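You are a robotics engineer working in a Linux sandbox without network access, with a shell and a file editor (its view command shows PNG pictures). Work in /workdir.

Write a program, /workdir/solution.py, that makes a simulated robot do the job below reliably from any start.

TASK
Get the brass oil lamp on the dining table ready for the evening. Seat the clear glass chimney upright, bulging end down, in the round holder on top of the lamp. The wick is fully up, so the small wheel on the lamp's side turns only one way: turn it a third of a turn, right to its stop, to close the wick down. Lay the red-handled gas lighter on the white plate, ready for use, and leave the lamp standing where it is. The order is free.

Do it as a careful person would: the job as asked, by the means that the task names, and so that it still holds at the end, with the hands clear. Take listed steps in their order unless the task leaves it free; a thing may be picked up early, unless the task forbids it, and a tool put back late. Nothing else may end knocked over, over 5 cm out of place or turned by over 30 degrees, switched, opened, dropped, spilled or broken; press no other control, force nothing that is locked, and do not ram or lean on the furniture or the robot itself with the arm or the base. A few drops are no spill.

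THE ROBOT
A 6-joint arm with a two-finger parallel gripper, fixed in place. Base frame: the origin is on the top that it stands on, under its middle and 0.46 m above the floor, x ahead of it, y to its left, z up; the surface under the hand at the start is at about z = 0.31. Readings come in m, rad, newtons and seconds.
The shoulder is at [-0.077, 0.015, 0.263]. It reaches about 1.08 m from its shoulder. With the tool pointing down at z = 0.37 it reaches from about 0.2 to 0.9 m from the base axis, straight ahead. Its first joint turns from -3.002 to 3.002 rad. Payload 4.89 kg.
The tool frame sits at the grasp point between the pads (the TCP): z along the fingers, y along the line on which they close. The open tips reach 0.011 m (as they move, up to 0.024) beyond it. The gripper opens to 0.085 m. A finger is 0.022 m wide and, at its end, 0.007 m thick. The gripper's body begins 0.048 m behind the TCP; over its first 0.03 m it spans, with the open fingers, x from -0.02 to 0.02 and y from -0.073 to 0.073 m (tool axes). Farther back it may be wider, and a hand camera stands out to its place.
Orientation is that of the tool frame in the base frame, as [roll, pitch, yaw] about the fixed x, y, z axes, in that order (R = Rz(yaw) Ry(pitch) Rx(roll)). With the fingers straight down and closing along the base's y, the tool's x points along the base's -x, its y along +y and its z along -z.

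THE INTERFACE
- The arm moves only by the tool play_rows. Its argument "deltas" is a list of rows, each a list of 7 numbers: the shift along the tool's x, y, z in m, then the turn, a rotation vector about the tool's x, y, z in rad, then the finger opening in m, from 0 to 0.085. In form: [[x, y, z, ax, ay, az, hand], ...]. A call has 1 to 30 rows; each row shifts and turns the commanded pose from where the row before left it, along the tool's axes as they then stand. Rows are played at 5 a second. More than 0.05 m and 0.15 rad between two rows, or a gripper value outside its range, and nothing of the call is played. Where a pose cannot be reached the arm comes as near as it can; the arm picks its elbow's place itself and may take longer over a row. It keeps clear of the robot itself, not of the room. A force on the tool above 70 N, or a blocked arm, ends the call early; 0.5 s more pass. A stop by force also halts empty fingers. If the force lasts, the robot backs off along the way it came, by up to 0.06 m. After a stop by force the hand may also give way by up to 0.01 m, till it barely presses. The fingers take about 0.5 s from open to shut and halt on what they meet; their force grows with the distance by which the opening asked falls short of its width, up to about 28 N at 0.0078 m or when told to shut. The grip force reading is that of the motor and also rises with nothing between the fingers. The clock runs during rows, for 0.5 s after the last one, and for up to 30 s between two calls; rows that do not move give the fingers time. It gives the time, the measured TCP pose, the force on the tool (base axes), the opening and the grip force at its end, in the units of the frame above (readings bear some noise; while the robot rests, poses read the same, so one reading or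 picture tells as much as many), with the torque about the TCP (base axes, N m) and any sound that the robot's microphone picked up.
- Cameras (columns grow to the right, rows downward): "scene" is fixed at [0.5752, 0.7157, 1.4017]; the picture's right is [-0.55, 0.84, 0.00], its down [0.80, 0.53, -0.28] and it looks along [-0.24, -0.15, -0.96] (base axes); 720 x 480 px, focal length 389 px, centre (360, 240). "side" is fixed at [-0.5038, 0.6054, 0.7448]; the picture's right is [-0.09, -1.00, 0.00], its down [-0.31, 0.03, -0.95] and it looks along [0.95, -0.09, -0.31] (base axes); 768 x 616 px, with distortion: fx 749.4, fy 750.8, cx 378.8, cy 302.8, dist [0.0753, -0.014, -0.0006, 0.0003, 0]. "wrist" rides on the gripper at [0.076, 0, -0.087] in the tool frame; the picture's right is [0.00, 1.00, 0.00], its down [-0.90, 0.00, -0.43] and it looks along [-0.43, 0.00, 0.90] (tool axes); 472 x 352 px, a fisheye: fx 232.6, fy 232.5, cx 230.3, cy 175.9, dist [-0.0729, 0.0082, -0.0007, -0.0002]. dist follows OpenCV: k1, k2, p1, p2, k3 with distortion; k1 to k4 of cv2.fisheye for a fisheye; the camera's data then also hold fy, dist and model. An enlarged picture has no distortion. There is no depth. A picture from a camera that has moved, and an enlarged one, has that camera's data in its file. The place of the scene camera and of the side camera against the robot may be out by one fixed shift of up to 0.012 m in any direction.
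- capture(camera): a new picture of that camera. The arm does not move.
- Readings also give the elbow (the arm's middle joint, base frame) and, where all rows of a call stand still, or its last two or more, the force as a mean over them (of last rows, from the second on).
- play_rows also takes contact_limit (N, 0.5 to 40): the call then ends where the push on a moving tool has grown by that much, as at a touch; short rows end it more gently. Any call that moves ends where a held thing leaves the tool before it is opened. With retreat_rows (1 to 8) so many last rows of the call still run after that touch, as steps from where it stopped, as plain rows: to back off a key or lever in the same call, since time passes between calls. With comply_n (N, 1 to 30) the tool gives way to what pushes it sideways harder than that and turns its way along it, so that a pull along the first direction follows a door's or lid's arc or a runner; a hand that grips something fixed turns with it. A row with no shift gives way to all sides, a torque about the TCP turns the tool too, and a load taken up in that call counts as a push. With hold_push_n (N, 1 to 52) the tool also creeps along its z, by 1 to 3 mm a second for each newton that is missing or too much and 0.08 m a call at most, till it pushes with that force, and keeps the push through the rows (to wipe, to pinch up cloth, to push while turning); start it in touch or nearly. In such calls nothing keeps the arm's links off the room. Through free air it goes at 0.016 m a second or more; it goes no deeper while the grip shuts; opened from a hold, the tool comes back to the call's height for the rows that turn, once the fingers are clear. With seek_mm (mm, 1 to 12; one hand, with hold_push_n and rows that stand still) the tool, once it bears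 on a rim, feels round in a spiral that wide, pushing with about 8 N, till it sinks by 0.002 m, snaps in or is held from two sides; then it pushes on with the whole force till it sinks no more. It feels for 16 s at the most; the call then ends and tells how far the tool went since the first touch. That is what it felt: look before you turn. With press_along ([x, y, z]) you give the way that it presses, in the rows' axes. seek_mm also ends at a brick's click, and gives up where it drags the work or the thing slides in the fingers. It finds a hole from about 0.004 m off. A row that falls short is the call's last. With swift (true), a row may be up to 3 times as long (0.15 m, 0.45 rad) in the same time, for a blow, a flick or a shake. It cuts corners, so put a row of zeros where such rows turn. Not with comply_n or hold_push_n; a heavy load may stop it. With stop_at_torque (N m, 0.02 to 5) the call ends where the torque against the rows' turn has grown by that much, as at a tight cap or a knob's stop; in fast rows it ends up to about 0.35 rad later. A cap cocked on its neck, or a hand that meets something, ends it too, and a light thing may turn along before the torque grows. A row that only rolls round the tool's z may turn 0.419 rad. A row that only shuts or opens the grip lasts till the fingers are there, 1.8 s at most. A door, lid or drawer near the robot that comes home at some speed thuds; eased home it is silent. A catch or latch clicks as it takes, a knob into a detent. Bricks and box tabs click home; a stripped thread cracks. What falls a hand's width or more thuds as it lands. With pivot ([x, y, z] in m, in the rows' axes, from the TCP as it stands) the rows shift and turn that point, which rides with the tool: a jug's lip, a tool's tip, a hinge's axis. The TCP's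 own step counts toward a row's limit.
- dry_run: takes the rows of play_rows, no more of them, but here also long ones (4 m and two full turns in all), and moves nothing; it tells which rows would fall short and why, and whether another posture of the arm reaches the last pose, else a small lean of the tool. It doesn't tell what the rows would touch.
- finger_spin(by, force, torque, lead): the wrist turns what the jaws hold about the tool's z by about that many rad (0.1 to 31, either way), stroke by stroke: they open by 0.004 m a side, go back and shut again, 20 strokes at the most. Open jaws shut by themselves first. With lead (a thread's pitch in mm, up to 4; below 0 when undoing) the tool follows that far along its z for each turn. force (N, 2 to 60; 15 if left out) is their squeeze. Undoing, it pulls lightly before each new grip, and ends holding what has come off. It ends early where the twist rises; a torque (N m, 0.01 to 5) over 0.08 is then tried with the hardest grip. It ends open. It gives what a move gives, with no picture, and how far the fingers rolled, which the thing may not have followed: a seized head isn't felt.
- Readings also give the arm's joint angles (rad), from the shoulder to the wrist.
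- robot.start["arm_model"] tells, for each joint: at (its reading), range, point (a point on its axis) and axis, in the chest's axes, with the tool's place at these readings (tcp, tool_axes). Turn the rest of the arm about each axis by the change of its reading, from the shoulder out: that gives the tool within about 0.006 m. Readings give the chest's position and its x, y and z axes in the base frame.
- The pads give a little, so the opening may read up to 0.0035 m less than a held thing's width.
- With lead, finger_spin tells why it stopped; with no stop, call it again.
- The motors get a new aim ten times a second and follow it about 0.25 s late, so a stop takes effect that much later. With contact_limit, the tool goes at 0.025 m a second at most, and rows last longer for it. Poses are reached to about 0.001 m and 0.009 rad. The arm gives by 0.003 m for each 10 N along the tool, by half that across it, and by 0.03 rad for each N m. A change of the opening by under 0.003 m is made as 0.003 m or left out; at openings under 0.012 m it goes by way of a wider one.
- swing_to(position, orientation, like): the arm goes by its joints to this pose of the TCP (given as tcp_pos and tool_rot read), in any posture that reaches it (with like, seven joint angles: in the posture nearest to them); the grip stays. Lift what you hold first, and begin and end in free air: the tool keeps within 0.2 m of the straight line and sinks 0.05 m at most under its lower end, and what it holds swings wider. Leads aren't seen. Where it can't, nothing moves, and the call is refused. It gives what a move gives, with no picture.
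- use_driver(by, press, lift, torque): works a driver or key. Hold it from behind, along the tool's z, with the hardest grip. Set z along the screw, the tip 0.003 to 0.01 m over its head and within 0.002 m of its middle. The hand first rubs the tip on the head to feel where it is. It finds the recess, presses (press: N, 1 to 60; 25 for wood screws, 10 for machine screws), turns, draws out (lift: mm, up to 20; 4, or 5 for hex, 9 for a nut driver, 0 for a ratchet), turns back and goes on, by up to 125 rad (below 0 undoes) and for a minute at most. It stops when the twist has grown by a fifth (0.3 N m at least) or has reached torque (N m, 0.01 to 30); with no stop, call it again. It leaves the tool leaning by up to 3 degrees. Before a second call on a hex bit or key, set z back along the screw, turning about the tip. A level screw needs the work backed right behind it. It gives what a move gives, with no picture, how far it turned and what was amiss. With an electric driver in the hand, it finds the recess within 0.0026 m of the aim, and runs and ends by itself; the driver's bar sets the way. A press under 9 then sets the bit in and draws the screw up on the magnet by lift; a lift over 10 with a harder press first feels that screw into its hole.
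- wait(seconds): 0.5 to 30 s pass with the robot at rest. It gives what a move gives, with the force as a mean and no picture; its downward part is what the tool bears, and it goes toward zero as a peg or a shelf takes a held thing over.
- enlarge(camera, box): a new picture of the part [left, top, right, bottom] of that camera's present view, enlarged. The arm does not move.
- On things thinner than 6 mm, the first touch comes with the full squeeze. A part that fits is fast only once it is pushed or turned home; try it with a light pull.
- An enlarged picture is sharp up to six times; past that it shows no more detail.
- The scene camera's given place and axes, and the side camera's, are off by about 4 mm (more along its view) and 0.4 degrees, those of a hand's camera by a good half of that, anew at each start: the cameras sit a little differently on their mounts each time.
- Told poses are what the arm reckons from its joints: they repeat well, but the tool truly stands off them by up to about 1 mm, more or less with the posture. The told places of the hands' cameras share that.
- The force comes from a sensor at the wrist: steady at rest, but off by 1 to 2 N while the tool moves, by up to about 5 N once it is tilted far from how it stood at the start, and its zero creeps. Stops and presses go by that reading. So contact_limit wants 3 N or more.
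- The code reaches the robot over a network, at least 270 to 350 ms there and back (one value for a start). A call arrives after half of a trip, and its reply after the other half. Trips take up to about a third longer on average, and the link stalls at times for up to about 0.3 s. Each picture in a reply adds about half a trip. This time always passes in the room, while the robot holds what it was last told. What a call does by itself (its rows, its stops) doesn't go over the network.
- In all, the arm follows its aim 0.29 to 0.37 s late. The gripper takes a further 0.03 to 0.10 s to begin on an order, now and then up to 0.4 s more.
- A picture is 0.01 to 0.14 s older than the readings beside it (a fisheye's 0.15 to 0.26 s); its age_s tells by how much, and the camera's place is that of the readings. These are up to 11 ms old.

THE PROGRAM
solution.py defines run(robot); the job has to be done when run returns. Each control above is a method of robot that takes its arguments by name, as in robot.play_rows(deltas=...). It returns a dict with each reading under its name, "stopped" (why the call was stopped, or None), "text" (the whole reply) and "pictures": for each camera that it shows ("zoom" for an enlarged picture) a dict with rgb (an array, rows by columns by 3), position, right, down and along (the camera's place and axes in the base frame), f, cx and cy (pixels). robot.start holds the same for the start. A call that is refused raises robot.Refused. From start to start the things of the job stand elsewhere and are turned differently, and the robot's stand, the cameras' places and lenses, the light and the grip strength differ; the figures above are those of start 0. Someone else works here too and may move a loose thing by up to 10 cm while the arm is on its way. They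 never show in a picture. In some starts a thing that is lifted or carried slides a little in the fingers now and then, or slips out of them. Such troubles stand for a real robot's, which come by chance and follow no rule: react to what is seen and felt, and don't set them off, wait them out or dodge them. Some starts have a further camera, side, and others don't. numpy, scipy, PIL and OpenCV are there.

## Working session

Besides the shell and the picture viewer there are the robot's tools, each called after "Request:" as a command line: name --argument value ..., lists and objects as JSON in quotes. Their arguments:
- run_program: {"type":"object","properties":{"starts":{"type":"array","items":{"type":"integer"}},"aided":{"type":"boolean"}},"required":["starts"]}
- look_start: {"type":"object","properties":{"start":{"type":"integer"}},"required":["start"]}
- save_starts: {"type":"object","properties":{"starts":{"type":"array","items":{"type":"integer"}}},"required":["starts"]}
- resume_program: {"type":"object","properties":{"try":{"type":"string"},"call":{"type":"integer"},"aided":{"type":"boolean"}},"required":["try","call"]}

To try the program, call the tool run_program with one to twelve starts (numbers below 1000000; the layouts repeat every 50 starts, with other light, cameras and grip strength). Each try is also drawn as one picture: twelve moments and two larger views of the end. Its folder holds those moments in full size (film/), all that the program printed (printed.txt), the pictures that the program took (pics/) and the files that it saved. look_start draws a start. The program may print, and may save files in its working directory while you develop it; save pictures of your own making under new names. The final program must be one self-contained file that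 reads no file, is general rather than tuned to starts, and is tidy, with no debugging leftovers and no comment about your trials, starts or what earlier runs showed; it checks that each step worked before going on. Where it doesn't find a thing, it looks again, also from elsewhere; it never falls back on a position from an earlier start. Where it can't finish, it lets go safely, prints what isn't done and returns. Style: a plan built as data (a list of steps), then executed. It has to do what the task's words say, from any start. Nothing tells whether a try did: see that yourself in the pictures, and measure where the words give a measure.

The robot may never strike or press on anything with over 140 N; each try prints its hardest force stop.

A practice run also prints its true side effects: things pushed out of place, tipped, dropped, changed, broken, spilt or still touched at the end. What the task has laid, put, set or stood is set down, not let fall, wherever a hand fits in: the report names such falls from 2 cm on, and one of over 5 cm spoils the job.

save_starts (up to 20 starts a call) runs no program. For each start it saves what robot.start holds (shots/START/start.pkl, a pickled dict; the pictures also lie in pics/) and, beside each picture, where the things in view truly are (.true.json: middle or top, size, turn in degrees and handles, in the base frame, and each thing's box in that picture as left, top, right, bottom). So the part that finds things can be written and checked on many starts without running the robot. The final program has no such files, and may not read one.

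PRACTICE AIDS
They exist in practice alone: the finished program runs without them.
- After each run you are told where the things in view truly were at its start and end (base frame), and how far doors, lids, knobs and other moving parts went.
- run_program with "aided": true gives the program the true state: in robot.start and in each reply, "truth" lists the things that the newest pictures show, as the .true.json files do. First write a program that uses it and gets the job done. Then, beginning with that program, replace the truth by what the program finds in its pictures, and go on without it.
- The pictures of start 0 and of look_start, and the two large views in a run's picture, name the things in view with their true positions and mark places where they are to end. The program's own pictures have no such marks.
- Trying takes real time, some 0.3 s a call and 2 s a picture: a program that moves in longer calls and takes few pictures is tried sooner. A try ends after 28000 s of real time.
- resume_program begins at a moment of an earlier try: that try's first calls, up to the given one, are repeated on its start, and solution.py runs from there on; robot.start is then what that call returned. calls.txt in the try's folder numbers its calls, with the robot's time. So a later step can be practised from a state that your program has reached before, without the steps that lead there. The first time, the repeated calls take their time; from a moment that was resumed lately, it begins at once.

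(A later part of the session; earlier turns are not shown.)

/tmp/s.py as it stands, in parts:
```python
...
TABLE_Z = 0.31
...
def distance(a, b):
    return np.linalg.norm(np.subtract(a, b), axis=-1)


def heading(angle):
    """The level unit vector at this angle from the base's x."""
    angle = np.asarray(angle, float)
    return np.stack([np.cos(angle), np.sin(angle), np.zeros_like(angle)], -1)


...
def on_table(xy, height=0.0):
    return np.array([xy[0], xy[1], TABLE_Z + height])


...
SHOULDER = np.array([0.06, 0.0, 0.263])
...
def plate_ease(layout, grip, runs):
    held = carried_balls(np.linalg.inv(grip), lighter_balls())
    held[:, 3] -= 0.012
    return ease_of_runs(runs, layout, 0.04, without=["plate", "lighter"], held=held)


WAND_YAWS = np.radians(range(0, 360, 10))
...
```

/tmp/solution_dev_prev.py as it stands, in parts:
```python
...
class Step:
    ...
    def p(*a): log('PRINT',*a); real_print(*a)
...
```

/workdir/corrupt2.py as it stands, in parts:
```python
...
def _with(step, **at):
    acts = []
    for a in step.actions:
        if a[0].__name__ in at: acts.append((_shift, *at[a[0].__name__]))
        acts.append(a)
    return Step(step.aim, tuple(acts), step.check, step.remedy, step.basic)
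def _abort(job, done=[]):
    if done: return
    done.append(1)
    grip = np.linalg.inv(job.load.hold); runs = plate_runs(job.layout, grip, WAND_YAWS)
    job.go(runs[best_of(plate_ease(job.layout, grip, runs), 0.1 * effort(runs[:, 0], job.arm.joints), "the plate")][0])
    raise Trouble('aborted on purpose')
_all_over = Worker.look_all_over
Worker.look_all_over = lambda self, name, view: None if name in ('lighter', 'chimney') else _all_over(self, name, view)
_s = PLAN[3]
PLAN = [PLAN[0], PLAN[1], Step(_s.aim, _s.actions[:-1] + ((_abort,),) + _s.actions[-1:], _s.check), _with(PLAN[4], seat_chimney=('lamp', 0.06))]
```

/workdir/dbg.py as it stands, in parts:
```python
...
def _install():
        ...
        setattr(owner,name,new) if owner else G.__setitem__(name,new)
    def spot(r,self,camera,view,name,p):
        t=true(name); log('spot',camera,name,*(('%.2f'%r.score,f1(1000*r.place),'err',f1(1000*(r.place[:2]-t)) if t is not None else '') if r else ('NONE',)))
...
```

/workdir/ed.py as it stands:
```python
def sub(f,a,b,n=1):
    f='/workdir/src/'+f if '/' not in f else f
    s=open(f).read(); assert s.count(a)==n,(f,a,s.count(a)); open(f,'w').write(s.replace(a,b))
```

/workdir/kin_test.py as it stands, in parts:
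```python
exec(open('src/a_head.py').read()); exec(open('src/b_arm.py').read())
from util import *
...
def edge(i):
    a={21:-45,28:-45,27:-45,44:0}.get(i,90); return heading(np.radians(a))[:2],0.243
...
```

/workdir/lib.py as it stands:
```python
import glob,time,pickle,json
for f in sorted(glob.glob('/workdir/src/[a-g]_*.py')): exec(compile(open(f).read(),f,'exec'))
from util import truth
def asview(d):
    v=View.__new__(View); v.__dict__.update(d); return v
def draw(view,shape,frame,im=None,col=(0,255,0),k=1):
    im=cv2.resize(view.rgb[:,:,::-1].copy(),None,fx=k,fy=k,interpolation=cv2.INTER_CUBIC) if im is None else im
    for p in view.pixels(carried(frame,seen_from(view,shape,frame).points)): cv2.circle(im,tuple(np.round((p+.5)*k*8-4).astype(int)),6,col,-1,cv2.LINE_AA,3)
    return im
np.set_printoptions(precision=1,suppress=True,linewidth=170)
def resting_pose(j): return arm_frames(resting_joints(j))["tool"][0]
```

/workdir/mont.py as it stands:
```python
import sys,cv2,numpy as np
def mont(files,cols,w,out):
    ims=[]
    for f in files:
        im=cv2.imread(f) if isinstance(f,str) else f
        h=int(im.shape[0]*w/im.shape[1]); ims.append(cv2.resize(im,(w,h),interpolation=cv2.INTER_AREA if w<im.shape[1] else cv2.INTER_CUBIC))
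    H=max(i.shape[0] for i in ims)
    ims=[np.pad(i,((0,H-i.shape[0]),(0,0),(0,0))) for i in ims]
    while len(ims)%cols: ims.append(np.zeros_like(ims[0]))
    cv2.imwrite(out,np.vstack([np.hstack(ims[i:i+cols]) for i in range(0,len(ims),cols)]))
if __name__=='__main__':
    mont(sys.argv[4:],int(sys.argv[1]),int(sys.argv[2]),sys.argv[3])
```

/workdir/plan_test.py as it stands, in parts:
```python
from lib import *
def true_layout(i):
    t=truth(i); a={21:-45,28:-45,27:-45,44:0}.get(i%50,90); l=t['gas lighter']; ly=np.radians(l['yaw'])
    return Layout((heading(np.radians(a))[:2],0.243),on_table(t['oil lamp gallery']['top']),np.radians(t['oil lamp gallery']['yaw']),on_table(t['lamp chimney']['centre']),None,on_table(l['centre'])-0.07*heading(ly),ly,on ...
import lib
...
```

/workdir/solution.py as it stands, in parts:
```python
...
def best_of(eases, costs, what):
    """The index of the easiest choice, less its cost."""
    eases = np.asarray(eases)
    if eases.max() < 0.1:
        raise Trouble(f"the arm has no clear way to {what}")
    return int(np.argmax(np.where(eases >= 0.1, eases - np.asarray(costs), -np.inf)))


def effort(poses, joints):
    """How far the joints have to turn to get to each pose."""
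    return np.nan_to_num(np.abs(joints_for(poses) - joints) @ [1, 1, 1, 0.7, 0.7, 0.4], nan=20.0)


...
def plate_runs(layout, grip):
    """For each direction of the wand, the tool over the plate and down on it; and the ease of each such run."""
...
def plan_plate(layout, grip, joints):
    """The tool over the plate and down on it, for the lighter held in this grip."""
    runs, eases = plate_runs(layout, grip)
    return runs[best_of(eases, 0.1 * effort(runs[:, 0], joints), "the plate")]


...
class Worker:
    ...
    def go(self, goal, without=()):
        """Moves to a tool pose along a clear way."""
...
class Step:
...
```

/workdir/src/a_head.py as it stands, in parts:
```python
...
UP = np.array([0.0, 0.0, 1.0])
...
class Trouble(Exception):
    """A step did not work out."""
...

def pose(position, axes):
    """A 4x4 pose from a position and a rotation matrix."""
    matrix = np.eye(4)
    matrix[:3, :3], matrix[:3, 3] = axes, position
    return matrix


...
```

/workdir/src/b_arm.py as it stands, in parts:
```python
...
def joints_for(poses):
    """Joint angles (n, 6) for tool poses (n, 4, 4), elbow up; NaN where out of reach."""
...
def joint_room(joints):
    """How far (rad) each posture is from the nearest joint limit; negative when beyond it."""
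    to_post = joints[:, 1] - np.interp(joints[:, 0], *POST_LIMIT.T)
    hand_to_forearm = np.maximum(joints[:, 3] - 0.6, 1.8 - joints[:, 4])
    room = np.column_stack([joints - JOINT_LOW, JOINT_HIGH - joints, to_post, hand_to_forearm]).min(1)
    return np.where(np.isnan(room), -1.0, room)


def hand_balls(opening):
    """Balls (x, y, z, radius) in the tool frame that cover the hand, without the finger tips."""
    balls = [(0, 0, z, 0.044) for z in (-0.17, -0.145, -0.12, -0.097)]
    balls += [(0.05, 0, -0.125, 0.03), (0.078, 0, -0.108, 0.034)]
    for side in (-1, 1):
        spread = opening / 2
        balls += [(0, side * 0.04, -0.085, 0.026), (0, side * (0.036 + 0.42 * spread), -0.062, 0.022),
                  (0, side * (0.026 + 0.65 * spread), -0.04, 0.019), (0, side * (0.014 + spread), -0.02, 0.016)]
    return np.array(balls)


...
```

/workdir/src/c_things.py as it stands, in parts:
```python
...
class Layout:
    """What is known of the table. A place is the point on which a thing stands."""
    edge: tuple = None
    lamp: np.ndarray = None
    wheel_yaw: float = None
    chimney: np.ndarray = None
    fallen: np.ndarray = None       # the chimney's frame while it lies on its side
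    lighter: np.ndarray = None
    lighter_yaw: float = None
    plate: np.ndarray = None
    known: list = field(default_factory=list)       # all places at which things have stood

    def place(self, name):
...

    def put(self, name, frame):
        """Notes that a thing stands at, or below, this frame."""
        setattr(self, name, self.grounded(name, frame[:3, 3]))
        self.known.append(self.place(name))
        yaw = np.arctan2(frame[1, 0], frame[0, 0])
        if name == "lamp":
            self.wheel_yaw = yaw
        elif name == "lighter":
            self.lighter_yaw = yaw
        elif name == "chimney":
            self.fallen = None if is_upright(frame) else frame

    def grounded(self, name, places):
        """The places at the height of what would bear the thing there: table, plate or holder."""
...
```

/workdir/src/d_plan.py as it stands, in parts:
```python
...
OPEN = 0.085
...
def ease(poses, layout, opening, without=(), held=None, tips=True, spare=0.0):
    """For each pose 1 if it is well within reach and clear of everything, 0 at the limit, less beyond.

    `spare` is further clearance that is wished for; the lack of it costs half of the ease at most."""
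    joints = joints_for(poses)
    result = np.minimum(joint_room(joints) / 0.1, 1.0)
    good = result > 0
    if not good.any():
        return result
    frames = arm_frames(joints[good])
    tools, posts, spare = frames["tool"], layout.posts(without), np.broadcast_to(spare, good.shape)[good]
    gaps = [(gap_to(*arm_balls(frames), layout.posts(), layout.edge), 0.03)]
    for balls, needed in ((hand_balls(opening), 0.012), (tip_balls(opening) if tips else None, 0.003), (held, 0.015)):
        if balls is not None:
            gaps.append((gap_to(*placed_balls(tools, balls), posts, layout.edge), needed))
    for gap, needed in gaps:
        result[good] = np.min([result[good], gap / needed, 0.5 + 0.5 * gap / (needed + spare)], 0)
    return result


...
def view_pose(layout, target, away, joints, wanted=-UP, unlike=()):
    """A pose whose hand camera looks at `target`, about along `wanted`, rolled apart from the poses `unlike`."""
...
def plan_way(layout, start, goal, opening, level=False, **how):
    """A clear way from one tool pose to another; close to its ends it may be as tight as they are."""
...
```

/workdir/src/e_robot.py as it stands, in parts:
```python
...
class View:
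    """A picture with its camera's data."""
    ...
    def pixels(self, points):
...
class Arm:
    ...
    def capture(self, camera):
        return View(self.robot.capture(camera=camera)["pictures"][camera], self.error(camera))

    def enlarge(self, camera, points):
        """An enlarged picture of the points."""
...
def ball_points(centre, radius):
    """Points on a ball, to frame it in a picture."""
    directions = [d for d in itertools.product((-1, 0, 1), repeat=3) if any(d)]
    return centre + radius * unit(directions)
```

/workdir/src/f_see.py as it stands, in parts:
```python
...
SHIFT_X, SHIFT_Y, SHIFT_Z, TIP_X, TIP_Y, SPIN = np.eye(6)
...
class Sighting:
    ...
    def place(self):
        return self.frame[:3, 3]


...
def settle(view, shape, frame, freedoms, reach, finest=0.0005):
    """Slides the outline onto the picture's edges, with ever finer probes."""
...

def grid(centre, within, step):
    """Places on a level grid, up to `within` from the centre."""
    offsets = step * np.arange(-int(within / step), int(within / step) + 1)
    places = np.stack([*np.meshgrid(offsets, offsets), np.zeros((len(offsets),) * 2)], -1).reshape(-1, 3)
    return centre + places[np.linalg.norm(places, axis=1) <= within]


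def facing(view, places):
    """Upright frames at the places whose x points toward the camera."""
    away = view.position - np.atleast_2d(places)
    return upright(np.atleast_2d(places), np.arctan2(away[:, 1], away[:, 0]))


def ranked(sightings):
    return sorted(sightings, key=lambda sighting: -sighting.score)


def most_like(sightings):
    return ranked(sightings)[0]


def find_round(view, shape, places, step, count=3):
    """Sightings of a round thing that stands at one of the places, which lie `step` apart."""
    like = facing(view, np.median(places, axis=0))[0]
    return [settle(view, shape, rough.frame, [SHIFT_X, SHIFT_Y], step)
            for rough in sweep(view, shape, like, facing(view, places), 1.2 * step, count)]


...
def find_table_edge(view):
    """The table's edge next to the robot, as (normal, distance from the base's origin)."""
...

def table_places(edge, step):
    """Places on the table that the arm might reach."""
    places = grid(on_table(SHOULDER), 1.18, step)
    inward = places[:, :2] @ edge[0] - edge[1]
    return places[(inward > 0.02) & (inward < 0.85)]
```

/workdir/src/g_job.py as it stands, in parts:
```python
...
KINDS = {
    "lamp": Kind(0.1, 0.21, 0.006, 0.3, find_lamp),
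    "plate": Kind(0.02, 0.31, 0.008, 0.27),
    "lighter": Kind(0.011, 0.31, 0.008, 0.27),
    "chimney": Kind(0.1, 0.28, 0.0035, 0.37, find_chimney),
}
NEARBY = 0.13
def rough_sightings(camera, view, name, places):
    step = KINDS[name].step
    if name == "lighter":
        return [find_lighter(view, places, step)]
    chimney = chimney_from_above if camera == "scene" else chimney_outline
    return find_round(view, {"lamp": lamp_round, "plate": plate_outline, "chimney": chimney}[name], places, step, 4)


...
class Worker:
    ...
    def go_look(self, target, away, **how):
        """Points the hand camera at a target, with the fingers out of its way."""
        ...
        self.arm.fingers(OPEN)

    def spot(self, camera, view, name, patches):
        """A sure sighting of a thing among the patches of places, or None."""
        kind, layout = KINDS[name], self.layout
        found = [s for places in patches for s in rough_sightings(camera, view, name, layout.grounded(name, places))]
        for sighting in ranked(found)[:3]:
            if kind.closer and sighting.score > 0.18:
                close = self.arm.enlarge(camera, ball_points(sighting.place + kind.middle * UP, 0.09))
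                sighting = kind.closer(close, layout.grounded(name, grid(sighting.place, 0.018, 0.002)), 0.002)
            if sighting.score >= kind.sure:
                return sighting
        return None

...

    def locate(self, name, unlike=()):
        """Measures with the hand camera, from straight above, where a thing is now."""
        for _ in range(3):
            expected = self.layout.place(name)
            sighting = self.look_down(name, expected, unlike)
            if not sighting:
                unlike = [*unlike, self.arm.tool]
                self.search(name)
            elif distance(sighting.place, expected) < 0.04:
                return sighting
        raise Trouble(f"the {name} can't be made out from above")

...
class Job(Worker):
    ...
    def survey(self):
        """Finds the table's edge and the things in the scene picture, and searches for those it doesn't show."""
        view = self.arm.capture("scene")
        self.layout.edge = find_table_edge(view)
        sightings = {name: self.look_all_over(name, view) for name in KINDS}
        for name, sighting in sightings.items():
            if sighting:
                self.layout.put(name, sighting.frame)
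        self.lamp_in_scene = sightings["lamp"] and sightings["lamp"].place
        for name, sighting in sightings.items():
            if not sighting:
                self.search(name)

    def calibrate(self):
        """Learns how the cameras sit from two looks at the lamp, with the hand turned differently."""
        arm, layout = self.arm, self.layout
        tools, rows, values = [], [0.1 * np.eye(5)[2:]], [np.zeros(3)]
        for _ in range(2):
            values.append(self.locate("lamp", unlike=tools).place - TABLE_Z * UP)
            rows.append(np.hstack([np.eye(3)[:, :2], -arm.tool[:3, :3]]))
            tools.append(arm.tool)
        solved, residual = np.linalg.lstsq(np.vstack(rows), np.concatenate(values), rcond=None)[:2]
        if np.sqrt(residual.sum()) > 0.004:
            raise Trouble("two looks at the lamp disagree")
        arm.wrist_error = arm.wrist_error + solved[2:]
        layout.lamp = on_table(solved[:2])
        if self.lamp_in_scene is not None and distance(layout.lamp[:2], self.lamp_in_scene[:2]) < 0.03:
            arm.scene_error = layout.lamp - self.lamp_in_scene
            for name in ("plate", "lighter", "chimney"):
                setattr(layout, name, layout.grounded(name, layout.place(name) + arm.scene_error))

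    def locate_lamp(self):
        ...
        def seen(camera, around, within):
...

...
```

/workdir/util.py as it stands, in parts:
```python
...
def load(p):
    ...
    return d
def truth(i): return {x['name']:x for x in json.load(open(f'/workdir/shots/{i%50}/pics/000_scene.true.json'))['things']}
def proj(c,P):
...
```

```bash
cd /workdir && python3 - <<'E'
from ed import sub
sub('./corrupt2.py',"""    grip = np.linalg.inv(job.load.hold); runs = plate_runs(job.layout, grip, WAND_YAWS)
    job.go(runs[best_of(plate_ease(job.layout, grip, runs), 0.1 * effort(runs[:, 0], job.arm.joints), "the plate")][0])
""","""    job.go(plan_plate(job.layout, np.linalg.inv(job.load.hold), job.arm.joints)[0])
""")
sub('./corrupt2.py',"Step(step.aim, tuple(acts),","Step(step.aim, acts,")
sub('./corrupt2.py',"_s.actions[:-1] + ((_abort,),) + _s.actions[-1:]","_s.actions[:-1] + [(_abort,)] + _s.actions[-1:]")
E
cat src/[a-g]_*.py corrupt2.py dbg.py > solution.py; python3 -c "import solution"
```

```text
(no output)
```

Request:
run_program --starts '[44,11,21]' --aided true

```text
start 44: the program ran to its end; ended at 302 s after 137 calls; force stops 0; side effects: pressed on table with the arm or base; picture: runs/018_start44/film.png
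truly, at the start (base frame, m): lamp chimney middle [0.568, 0.277, 0.4], turned 125.0 degrees; oil lamp gallery top [0.504, 0.463, 0.404], turned -129.0 degrees; wick wheel middle [0.465, 0.414, 0.408], turned to 120.0 degrees (shut 0.0, open 120.0); gas lighter middle [0.761, 0.447, 0.324], turned -94.0 degrees; side plate middle [0.435, 0.783, 0.322], turned 96.0 degrees; oil lamp middle [0.504, 0.463, 0.363], turned -129.0 degrees
truly, at the end (base frame, m): lamp chimney middle [0.568, 0.277, 0.4], turned 125.0 degrees; oil lamp gallery top [0.504, 0.463, 0.404], turned -129.0 degrees; wick wheel middle [0.465, 0.414, 0.408], turned to 120.0 degrees (shut 0.0, open 120.0); gas lighter middle [0.761, 0.447, 0.324], turned -94.0 degrees; side plate middle [0.435, 0.783, 0.322], turned 96.0 degrees
truly, parts that move: wick wheel turns from 0 (shut) to 120 (open) degrees: 120 at the start, 120 to 120 on the way, 120 at the end; lighter trigger slides from 0 (shut) to 6 (open) mm: -0 at the start, -0 to -0 on the way, -0 at the end
Trouble in 'find the things on the table': the arm was stopped: stopped in row 22: the arm was blocked (upper arm on something outside); the commanded pose is now the measured one
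Trouble in 'find the things on the table': the arm was stopped: stopped in row 22: the arm was blocked (upper arm on something outside); the commanded pose is now the measured one
Trouble in 'find the things on the table': the arm was stopped: stopped in row 22: the arm was blocked (upper arm on something outside); the commanded pose is now the measured one
Trouble in 'find the things on the table': the arm was stopped: stopped in row 22: the arm was blocked (upper arm on something outside); the commanded pose is now the measured one
Not done: find the things on the table
Not done: measure the lamp and the cameras
Not done: lay the lighter on the plate
Not done: seat the chimney in the holder

start 11: the program ran to its end; ended at 302 s after 159 calls; force stops 0; side effects: none; picture: runs/018_start11/film.png
truly, at the start (base frame, m): lamp chimney middle [0.767, 0.731, 0.4], turned 77.0 degrees; oil lamp gallery top [0.478, 0.588, 0.404], turned -27.0 degrees; wick wheel middle [0.534, 0.56, 0.408], turned to 120.0 degrees (shut 0.0, open 120.0); gas lighter middle [0.477, 0.783, 0.324], turned 7.0 degrees; side plate middle [0.126, 0.568, 0.322], turned 148.0 degrees
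truly, at the end (base frame, m): lamp chimney middle [0.767, 0.731, 0.4], turned 77.0 degrees; oil lamp gallery top [0.478, 0.588, 0.404], turned -27.0 degrees; wick wheel middle [0.534, 0.56, 0.408], turned to 120.0 degrees (shut 0.0, open 120.0); gas lighter middle [0.477, 0.783, 0.324], turned 7.0 degrees; side plate middle [0.126, 0.568, 0.322], turned 148.0 degrees
truly, parts that move: wick wheel turns from 0 (shut) to 120 (open) degrees: 120 at the start, 120 to 120 on the way, 120 at the end; lighter trigger slides from 0 (shut) to 6 (open) mm: -0 at the start, -0 to -0 on the way, -0 at the end
Trouble in 'find the things on the table': the chimney is nowhere to be seen
Trouble in 'find the things on the table': the chimney is nowhere to be seen
Trouble in 'find the things on the table': the chimney is nowhere to be seen
Trouble in 'find the things on the table': the chimney is nowhere to be seen
Not done: find the things on the table
Not done: measure the lamp and the cameras
Not done: lay the lighter on the plate
Not done: seat the chimney in the holder

start 21: the program ran to its end; ended at 310 s after 139 calls; force stops 0; side effects: none; picture: runs/018_start21/film.png
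truly, at the start (base frame, m): lamp chimney middle [0.196, -0.863, 0.4], turned 149.0 degrees; oil lamp gallery top [0.378, -0.318, 0.404], turned 77.0 degrees; wick wheel middle [0.392, -0.258, 0.408], turned to 120.0 degrees (shut 0.0, open 120.0); gas lighter middle [0.554, -0.441, 0.324], turned 13.0 degrees; side plate middle [0.547, -0.103, 0.322], turned -8.0 degrees
truly, at the end (base frame, m): lamp chimney middle [0.377, -0.318, 0.495], turned 123.0 degrees; oil lamp gallery top [0.378, -0.318, 0.404], turned 77.0 degrees; wick wheel middle [0.392, -0.258, 0.408], turned to 120.0 degrees (shut 0.0, open 120.0); gas lighter middle [0.568, -0.089, 0.342], turned 30.0 degrees; side plate middle [0.547, -0.103, 0.322], turned -8.0 degrees; lighter trigger middle [0.534, -0.109, 0.363], slid to -0.0 (shut 0.0, open 0.006)
truly, parts that move: wick wheel turns from 0 (shut) to 120 (open) degrees: 120 at the start, 120 to 120 on the way, 120 at the end; lighter trigger slides from 0 (shut) to 6 (open) mm: -0 at the start, -0 to -0 on the way, -0 at the end
Trouble in 'lay the lighter on the plate': aborted on purpose
belief of lamp shifted by [-0.03   0.052  0.   ]
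Trouble in 'seat the chimney in the holder': the lamp isn't seen where it was
The lamp is ready.
```

```bash
cd /workdir && head -24 runs/018_start44/log.txt | cut -c1-200; echo; head -30 runs/018_start11/log.txt | cut -c1-150; python3 - <<'E'
import pickle
from lib import *
np.set_printoptions(precision=3)
R=pickle.load(open('runs/018_start44/replies.pkl','rb'))
for i,(n,k,r) in enumerate(R):
    if r.get('stopped'): print(i+1,r['joint angles'],r['elbow'],[l for l in r['text'].split('\n') if 'leant' in l]); break
print(R[i-1][2].get('joint angles'), [x[2].get('joint angles') for x in R[i-4:i]])
s=pickle.load(open('shots/44/start.pkl','rb')); print(find_table_edge(View(s['pictures']['scene'])))
E
```

```text
   0.0 #0 == find the things on the table 1
   0.0 #2 spot scene lamp 0.50 [503.4 452.7 317.2] err [ -0.6 -10.3]
   0.0 #2 spot scene plate 0.57 [431.1 773.  310. ] err [ -3.9 -10. ]
   8.3 #6 spot wrist lighter 0.42 [768.3 513.4 310. ] err [ 2.4 -3.4]
  20.8 #8 spot wrist lighter 0.46 [765.8 513.8 310. ] err [-0.1 -3.1]
  25.0 #15 spot wrist chimney NONE
  34.8 #21 spot wrist chimney NONE
  45.4 #28 spot wrist chimney NONE
  64.8 #30 stopped stopped in row 22: the arm was blocked (upper arm on something outside); the commanded pos [0.5862, -0.4407, 0.6094] [0.2 0.3 0.4]
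  64.8 #30 PRINT Trouble in 'find the things on the table': the arm was stopped: stopped in row 22: the arm was blocked (upper arm on something outside); the commanded pose is now the measured one
  69.1 #32 == find the things on the table 1
  69.1 #34 spot scene lamp 0.50 [503.4 452.7 317.2] err [ -0.6 -10.3]
  69.1 #34 spot scene plate 0.57 [431.1 773.  310. ] err [ -3.9 -10. ]
  82.7 #40 spot wrist lighter 0.43 [768.1 513.2 310. ] err [ 2.2 -3.6]
  95.0 #42 spot wrist lighter 0.46 [765.4 514.  310. ] err [-0.4 -2.8]
  99.3 #49 spot wrist chimney NONE
 110.3 #56 spot wrist chimney NONE
 119.9 #62 spot wrist chimney NONE
 140.3 #64 stopped stopped in row 22: the arm was blocked (upper arm on something outside); the commanded pos [0.5852, -0.4427, 0.6105] [0.8 0.3 0.3]
 140.3 #64 PRINT Trouble in 'find the things on the table': the arm was stopped: stopped in row 22: the arm was blocked (upper arm on something outside); the commanded pose is now the measured one
 144.6 #66 == find the things on the table 1
 144.6 #68 spot scene lamp 0.49 [503.6 452.7 318. ] err [ -0.4 -10.3]
 144.6 #68 spot scene plate 0.57 [431.1 773.  310. ] err [ -3.9 -10. ]
 158.3 #74 spot wrist lighter 0.42 [768.2 513.2 310. ] err [ 2.3 -3.7]

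   0.0 #0 == find the things on the table 1
   0.0 #2 spot scene lamp 0.53 [475.9 605.  320.2] err [-2.1 17. ]
   0.0 #2 spot scene plate 0.55 [121.9 587.7 310. ] err [-4.1 19.7]
   8.9 #6 spot wrist lighter 0.46 [406.6 778.1 310. ] err [-0.9  3.6]
  23.5 #9 spot wrist lighter 0.46 [408.5 774.7 310. ] err [1.  0.2]
  27.5 #16 spot wrist chimney NONE
  37.1 #22 spot wrist chimney NONE
  50.7 #29 spot wrist chimney NONE
  61.6 #36 spot wrist chimney NONE
  61.6 #36 PRINT Trouble in 'find the things on the table': the chimney is nowhere to be seen
  72.0 #38 == find the things on the table 1
  72.0 #40 spot scene lamp 0.53 [475.9 605.  320.2] err [-2.1 17. ]
  72.0 #40 spot scene plate 0.56 [121.9 587.7 310. ] err [-4.1 19.7]
  82.1 #45 spot wrist lighter 0.45 [409.6 775.1 310. ] err [2.1 0.6]
  96.2 #48 spot wrist lighter 0.47 [408.5 775.  310. ] err [1.  0.5]
 100.2 #55 spot wrist chimney NONE
 111.4 #62 spot wrist chimney NONE
 125.1 #69 spot wrist chimney NONE
 136.2 #76 spot wrist chimney NONE
 136.2 #76 PRINT Trouble in 'find the things on the table': the chimney is nowhere to be seen
 146.9 #78 == find the things on the table 1
 146.9 #80 spot scene lamp 0.53 [475.9 605.  320.2] err [-2.1 17. ]
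 146.9 #80 spot scene plate 0.56 [121.9 587.7 310. ] err [-4.1 19.7]
 156.9 #85 spot wrist lighter 0.45 [409.3 775.4 310. ] err [1.8 0.9]
 169.8 #87 spot wrist lighter 0.47 [408.2 775.1 310. ] err [0.7 0.7]
 173.8 #94 spot wrist chimney NONE
 185.3 #101 spot wrist chimney NONE
 199.3 #108 spot wrist chimney NONE
 210.4 #115 spot wrist chimney NONE
 210.4 #115 PRINT Trouble in 'find the things on the table': the chimney is nowhere to be seen
30 [-0.761, 0.29, 0.0, 1.019, 1.742, 1.955, -2.128] [0.153, -0.0791, 0.6701] ['the upper arm leant on something, up to 91 N']
[-0.585, 0.216, 0.0, 0.941, 1.576, 1.843, -0.016] [None, None, None, [-0.585, 0.216, 0.0, 0.941, 1.576, 1.843, -0.016]]
(array([1., 0.]), np.float64(0.24200000000000008))
```

View /workdir/runs/018_start44/film.png

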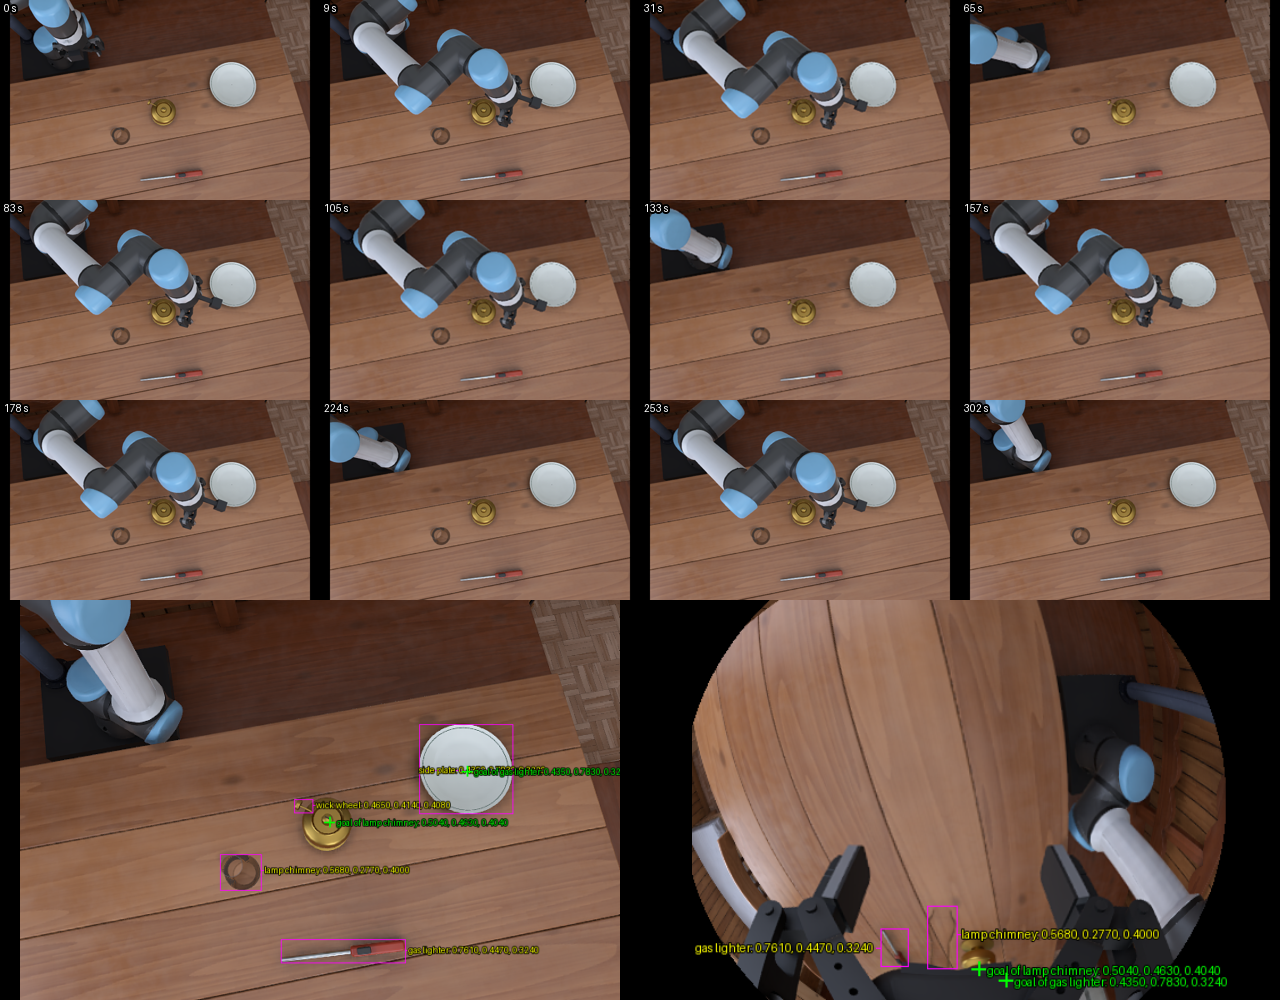

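```bash
cd /workdir && python3 - <<'E'
import pickle,glob,re
from lib import *
np.set_printoptions(precision=3)
rows=[]
for d in sorted(glob.glob('runs/01[1-57]_*'))+['runs/018_start44','runs/018_start21']:
    try: R=pickle.load(open(d+'/replies.pkl','rb'))
    except Exception: continue
    i=int(d.split('start')[1]); a=np.radians({21:-45,28:-45,27:-45,44:0}.get(i%50,90)); n=heading(a)
    q1=np.array([r['joint angles'][0] for _,_,r in R if 'joint angles' in r])
    reach=(SHOULDER+0.175*heading(q1+np.pi/2))@n+0.06
    rows.append((reach.max(),d,q1[reach.argmax()]))
for r in sorted(rows)[::-1][:14]: print('%.3f'%r[0],r[1],r[2])
out=[]
for i in range(50):
    s=pickle.load(open(f'shots/{i}/start.pkl','rb')); v=View(s['pictures']['scene']); n,o=find_table_edge(v)
    t=truth(i); lamp=on_table(t['oil lamp gallery']['top'])
    sg=most_like(find_round(v,lamp_round,grid(lamp,0.04,0.004),0.004,1))
    out.append((np.degrees(np.arctan2(n[1],n[0])),o,o+(lamp-sg.place)[:2]@n))
out=np.array(out); print(np.round(out[:,0])); print(out[:,1].min(),out[:,1].max()); print(np.sort(out[:,2]))
E
```

```text
0.244 runs/015_start28 -1.728
0.241 runs/018_start44 -0.764
0.235 runs/015_start26 -0.014
0.235 runs/011_start17 0.038
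0.235 runs/011_start15 0.047
0.235 runs/012_start23 0.065
0.233 runs/014_start24 0.14
0.233 runs/018_start21 -1.628
0.233 runs/015_start31 0.155
0.232 runs/017_start89 0.199
0.231 runs/011_start16 0.202
0.231 runs/015_start25 0.209
0.231 runs/017_start90 0.211
0.231 runs/017_start93 0.225
[ 89.  91.  90.  90.  90.  91.  90.  89.  89.  90.  89.  89.  90.  91.  90.  91.  91.  91.  89.  90.  90. -45.  90.  90.  91.  89.  90. -45. -43.  91.  90.  90.  90.
  90.  91.  90.  90.  90.  91.  90.  91.  90.  90.  90.   0.  90.  90.  89.  90.  90.]
0.22200000000000006 0.2660000000000001
[0.234 0.235 0.236 0.236 0.238 0.238 0.238 0.239 0.239 0.239 0.24  0.24  0.241 0.242 0.242 0.242 0.242 0.243 0.244 0.245 0.245 0.245 0.245 0.246 0.246 0.247 0.247 0.247
 0.248 0.248 0.248 0.248 0.249 0.249 0.25  0.251 0.251 0.251 0.251 0.251 0.251 0.251 0.251 0.251 0.252 0.252 0.252 0.254 0.255 0.257]
```

```bash
cd /workdir && cat pics.py; ls runs/018_start11/pics | head -40 | tr '\n' ' '; sed -n 1,40p runs/018_start11/calls.txt | cut -c1-110
```

```text
import sys,glob,cv2,os
from mont import mont
d=sys.argv[1]; a,b=(int(sys.argv[2]),int(sys.argv[3])) if len(sys.argv)>2 else (0,999)
ims=[]
for f in sorted(glob.glob(d+'/pics/*.png')):
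    n=os.path.basename(f)
    if not a<=int(n[:3])<=b or 'side' in n: continue
    im=cv2.imread(f); im=cv2.resize(im,(300,int(300*im.shape[0]/im.shape[1])),interpolation=cv2.INTER_AREA)
    cv2.putText(im,n[:-4],(3,14),0,0.5,(0,255,255),1); ims.append(im)
print(len(ims)); mont(ims,6,300,'m.png')
000_scene.json 000_scene.png 000_side.json 000_side.png 000_wrist.json 000_wrist.png 001_scene.json 001_scene.png 002_zoom.json 002_zoom.png 003_scene.json 003_scene.png 006_scene.json 006_scene.png 007_wrist.json 007_wrist.png 011_wrist.json 011_wrist.png 012_scene.json 012_scene.png 014_scene.json 014_scene.png 015_wrist.json 015_wrist.png 016_zoom.json 016_zoom.png 017_zoom.json 017_zoom.png 018_zoom.json 018_zoom.png 021_scene.json 021_scene.png 022_wrist.json 022_wrist.png 023_zoom.json 023_zoom.png 024_zoom.json 024_zoom.png 025_zoom.json 025_zoom.png 1 0.3 s capture
2 1.7 s enlarge
3 2.9 s capture
4 8.9 s play_rows
5 9.3 s capture
6 9.9 s capture
7 22.3 s play_rows
8 23.5 s play_rows
9 23.9 s capture
10 24.9 s capture
11 27.5 s play_rows
12 27.9 s capture
13 28.4 s capture
14 31.8 s enlarge
15 32.5 s enlarge
16 33.1 s enlarge
17 37.1 s play_rows
18 37.5 s capture
19 38.1 s capture
20 41.5 s enlarge
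21 42.2 s enlarge
22 42.8 s enlarge
23 49.5 s play_rows
24 50.7 s play_rows
25 51.1 s capture
26 51.7 s capture
27 55.5 s enlarge
28 56.1 s enlarge
29 56.8 s enlarge
30 60.5 s play_rows
31 61.6 s play_rows
32 62.0 s capture
33 62.6 s capture
34 66.2 s enlarge
35 66.9 s enlarge
36 67.5 s enlarge
37 69.6 s wait
38 72.0 s play_rows
39 72.4 s capture
40 73.8 s enlarge
```

```bash
cd /workdir && python3 - <<'E'
from lib import *
from mont import mont
ims=[]
for run,foot in (('018_start11',(0.767,0.731)),('018_start44',(0.568,0.277))):
    for f in sorted(glob.glob(f'runs/{run}/pics/*_wrist.json'))[:7]:
        d=json.load(open(f)); d['rgb']=cv2.imread(f[:-5]+'.png')[:,:,::-1]; v=View(d)
        fr=facing(v,on_table(foot))[0]; s=settle(v,chimney_outline,fr,[SHIFT_X,SHIFT_Y],0.0035)
        im=v.rgb[:,:,::-1].copy(); p=v.pixels(on_table(foot,0.05)); cv2.circle(im,tuple(int(x) for x in p),35,(0,255,0),1)
        cv2.putText(im,f'{f[-14:-11]} {s.score:.2f}',(5,25),0,0.9,(0,255,255),2); ims.append(im)
mont(ims,4,400,'m.png')
E
```

```text
(no output)
```

View /workdir/m.png

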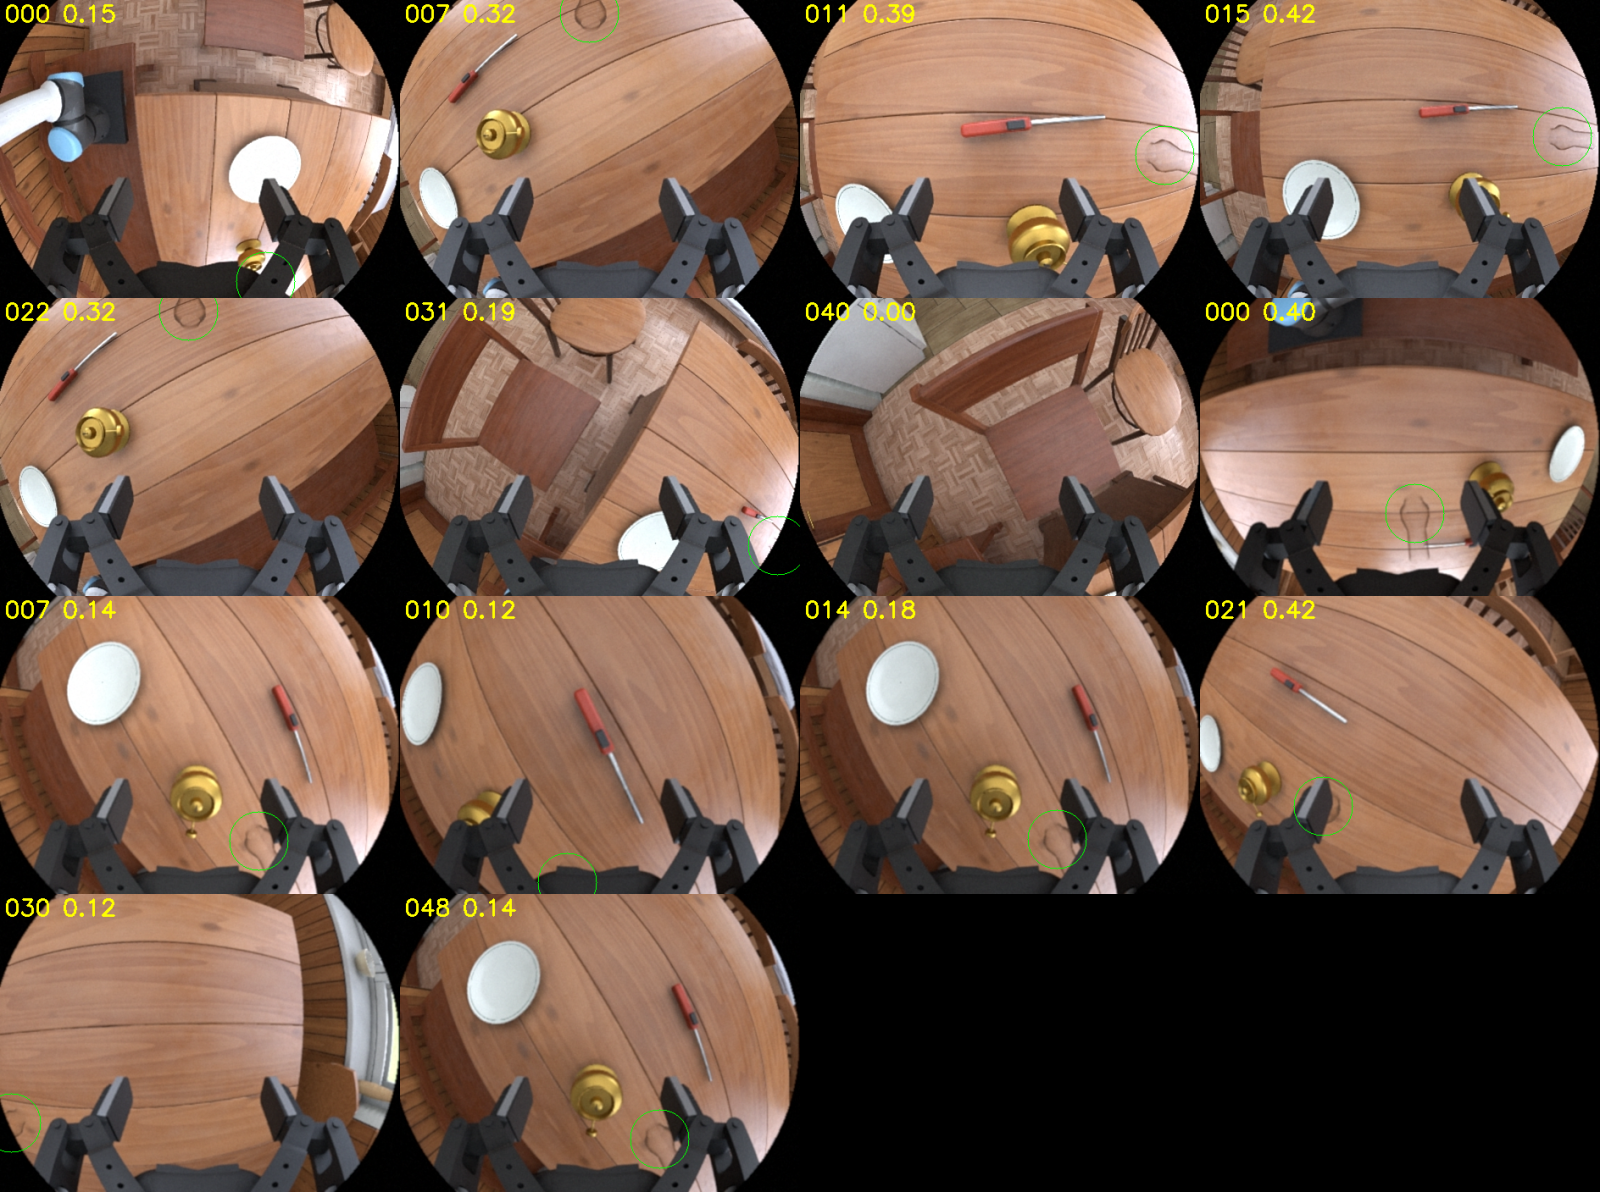

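```bash
cd /workdir && python3 - <<'E'
from plan_test import *
np.set_printoptions(precision=2)
D=[];A=[]
for i in range(50):
    s=pickle.load(open(f'shots/{i}/start.pkl','rb')); v=View(s['pictures']['scene']); L=true_layout(i)
    aim=v.position+v.axes[:,2]*(TABLE_Z-v.position[2])/v.axes[2,2]; A.append(aim[:2])
    D.append([distance(aim,p) for p in (L.lamp,L.plate,L.lighter,L.chimney)]+[distance(p[:2],SHOULDER[:2]) for p in (L.lamp,L.plate,L.lighter,L.chimney)])
D=np.array(D);A=np.array(A); print(D.min(0),D.max(0),np.median(D,0)); print(A[:12].T, A[[21,27,28,44]].T)
E
ls shots | wc -l
```

```text
[0.02 0.04 0.13 0.2  0.4  0.42 0.62 0.51] [0.36 0.36 0.48 0.5  0.82 0.89 0.99 1.02] [0.17 0.19 0.28 0.4  0.7  0.55 0.86 0.87]
[[0.31 0.33 0.32 0.24 0.2  0.45 0.27 0.31 0.33 0.28 0.18 0.31]
 [0.54 0.61 0.56 0.5  0.59 0.52 0.55 0.49 0.56 0.55 0.48 0.52]] [[ 0.36  0.65  0.35  0.44]
 [-0.41  0.   -0.5   0.45]]
50
```

```bash
cd /workdir && python3 - <<'E'
from ed import sub
# grid goes to the helpers
G='''def grid(centre, within, step):
    """Places on a level grid, up to `within` from the centre."""
    offsets = step * np.arange(-int(within / step), int(within / step) + 1)
    places = np.stack([*np.meshgrid(offsets, offsets), np.zeros((len(offsets),) * 2)], -1).reshape(-1, 3)
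    return centre + places[np.linalg.norm(places, axis=1) <= within]


'''
sub('f_see.py',G,'')
sub('a_head.py','def pose(position, axes):',G+'def pose(position, axes):')
sub('f_see.py','''

def table_places(edge, step):
    """Places on the table that the arm might reach."""
    places = grid(on_table(SHOULDER), 1.18, step)
    inward = places[:, :2] @ edge[0] - edge[1]
    return places[(inward > 0.02) & (inward < 0.85)]
''','')
sub('c_things.py','''    edge: tuple = None
''','''    edge: tuple = None
    middle: np.ndarray = None       # the place that the scene camera looks at
''')
sub('c_things.py','''    def put(self, name, frame):''','''    def places(self, within, step, inside=0.02):
        """A grid of places round the middle, at least so far inside the table's edge."""
        places = grid(self.middle, within, step)
        return places[places[:, :2] @ self.edge[0] - self.edge[1] > inside]

    def put(self, name, frame):''')
sub('b_arm.py','''def hand_balls(opening):''','''def shoulder_gap(joints, table_edge):
    """How far the shoulder's housing, which stands out sideways, is from the table's edge."""
    normal, offset = table_edge
    along, across = (heading(joints[:, 0] + by)[:, :2] @ normal for by in (np.pi / 2, 0))
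    return offset - SHOULDER[:2] @ normal - 0.205 * along - 0.06 * np.abs(across)


def hand_balls(opening):''')
sub('d_plan.py','''    result = np.minimum(joint_room(joints) / 0.1, 1.0)
''','''    result = np.fmin(np.minimum(joint_room(joints) / 0.1, 1.0), shoulder_gap(joints, layout.edge) / 0.008)
''')
s=open('src/g_job.py').read()
a=s.index('    def spot(self'); b=s.index('    def locate(self')
s=s[:a]+'''    def spot(self, camera, view, name, patches, doubt=0.0):
        """A sighting of a thing among the patches of places, or None; its score may be `doubt` short of sure."""
        kind, layout, likely = KINDS[name], self.layout, []
        found = [s for places in patches for s in rough_sightings(camera, view, name, layout.grounded(name, places))]
        for sighting in ranked(found)[:3]:
            if kind.closer and sighting.score > 0.18:
                close = self.arm.enlarge(camera, ball_points(sighting.place + kind.middle * UP, 0.09))
                sighting = kind.closer(close, layout.grounded(name, grid(sighting.place, 0.018, 0.002)), 0.002)
            if sighting.score >= kind.sure:
                return sighting
            if sighting.score >= kind.sure - doubt:
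                likely.append(sighting)
        return most_like(likely) if likely else None

    def look(self, name, camera="wrist", around=None):
        """Looks for a thing at and near the place where it was, or near the given one."""
        places = grid(self.layout.place(name) if around is None else around, NEARBY, KINDS[name].step)
        return self.spot(camera, self.arm.capture(camera), name, [places])

    def look_all_over(self, name, view, doubt=0.0):
        return self.spot("scene", view, name, [self.layout.places(0.75, KINDS[name].step)], doubt)

    def look_down(self, name, place, unlike=()):
        """Looks for a thing from above a place, and notes where it is if it shows."""
        self.go_look(place + KINDS[name].middle * UP, KINDS[name].away, unlike=unlike)
        sighting = self.look(name, around=place)
        if sighting:
            self.layout.put(name, sighting.frame)
        return sighting

    def far_looks(self, name, doubt=0.08):
        """What the cameras show of a thing, if only faintly, with the arm at one lookout after another."""
        layout, lookouts = self.layout, self.layout.places(0.5, 0.22, inside=0.12)
        first = layout.middle if layout.place(name) is None else layout.place(name)
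        yield self.look_all_over(name, self.arm.capture("scene"), doubt)
        for below in lookouts[np.argsort(distance(lookouts, first))]:
            with suppress(Trouble):
                self.go_look(below, 0.42)
            patches = [grid(centre, 0.11, KINDS[name].step) for centre in grid(below, 0.22, 0.15)]
            yield from (self.spot("wrist", self.arm.capture("wrist"), name, patches, doubt),
                        self.look_all_over(name, self.arm.capture("scene"), doubt))

    def search(self, name):
        """Looks for a thing all over the table till a look from above bears a sighting out."""
        tried = []
        for guess in filter(None, self.far_looks(name)):
            if all(distance(guess.place, place) > 0.03 for place in tried):
                tried.append(guess.place)
                with suppress(Trouble):
                    sighting = self.look_down(name, self.layout.grounded(name, guess.place))
                    if sighting:
                        return sighting
        raise Trouble(f"the {name} is nowhere to be seen")

'''+s[b:]
open('src/g_job.py','w').write(s)
sub('g_job.py','''        self.layout.edge = find_table_edge(view)
''','''        self.layout.edge = find_table_edge(view)
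        self.layout.middle = view.position + view.axes[:, 2] * (TABLE_Z - view.position[2]) / view.axes[2, 2]
''')
sub('g_job.py','''            arm.scene_error = layout.lamp - self.lamp_in_scene
''','''            arm.scene_error = layout.lamp - self.lamp_in_scene
            normal, offset = layout.edge
            layout.edge = normal, offset + normal @ arm.scene_error[:2]
''')
sub('./plan_test.py','0.243),on_table','OFFSET),None,on_table')
sub('./plan_test.py','def true_layout(i):','import os\nOFFSET=float(os.environ.get("OFFSET",0.243))\ndef true_layout(i):')
sub('./dbg.py','def spot(r,self,camera,view,name,p):','def spot(r,self,camera,view,name,p,doubt=0):')
sub('./corrupt2.py',"lambda self, name, view: None if name in ('lighter', 'chimney') else _all_over(self, name, view)","lambda self, name, view, doubt=0: None if name in ('lighter', 'chimney') else _all_over(self, name, view, doubt)")
E
cat > cover.py <<'E'
from plan_test import *
import collections
C=collections.Counter()
for i in range(50):
    s=pickle.load(open(f'shots/{i}/start.pkl','rb')); v=View(s['pictures']['scene']); w=View(s['pictures']['wrist']); L=true_layout(i)
    tool=pose(s['tcp_pos'],Rotation.from_euler('xyz',s['tool_rot']).as_matrix()); mount=np.linalg.inv(tool)@pose(w.position,w.axes)
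    L.middle=v.position+v.axes[:,2]*(TABLE_Z-v.position[2])/v.axes[2,2]; foot=L.chimney; L.chimney=None
    K=L.places(0.5,0.22,inside=0.12); seen=[]
    for k,b in enumerate(K[np.argsort(distance(K,L.middle))]):
        try: g=view_pose(L,b,0.42,joints_for(tool)[0]); plan_way(L,tool,g,OPEN); tool=g
        except Trouble: C['unreach']+=1; continue
        p=tool@mount; w.position,w.axes=p[:3,3],p[:3,:3]; px=w.pixels(np.array([foot+0.03*UP,foot+0.18*UP]))
        if distance(foot,b)<0.28 and (distance(px,w.centre)<215).all() and (px[:,1]>10).all() and ((px[:,1]<195)|((abs(px[:,0]-230)<60)&(px[:,1]<290))).all(): seen.append(k)
    C[len(seen)]+=1
    if not seen: print(i,len(K),foot,distance(K,foot).min())
print(C)
E
(OFFSET=0.234 python3 plan_test.py) & python3 cover.py; wait
```

```text
7 13 [0.6 0.7 0.3] 0.06845015901194772
Counter({2: 24, 3: 16, 1: 7, 4: 2, 0: 1})
1 [(0.52, 'chimney', 'the chimney', '')]
11 [(0.34, 'chimney', 'the chimney', '')]
19 [(0.36, 'lighter', 'the lighter', '')]
21 [(0.55, 'chimney', 'the chimney', '')]
29 [(0.56, 'lighter', 'the lighter', '')]
0.9898448610305786
```

```bash
cd /workdir && cat src/[a-g]_*.py corrupt2.py dbg.py > solution.py; python3 -c "import solution"; awk 'length>120{print FILENAME": "FNR": "length}' src/*.py
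```

```text
(no output)
```

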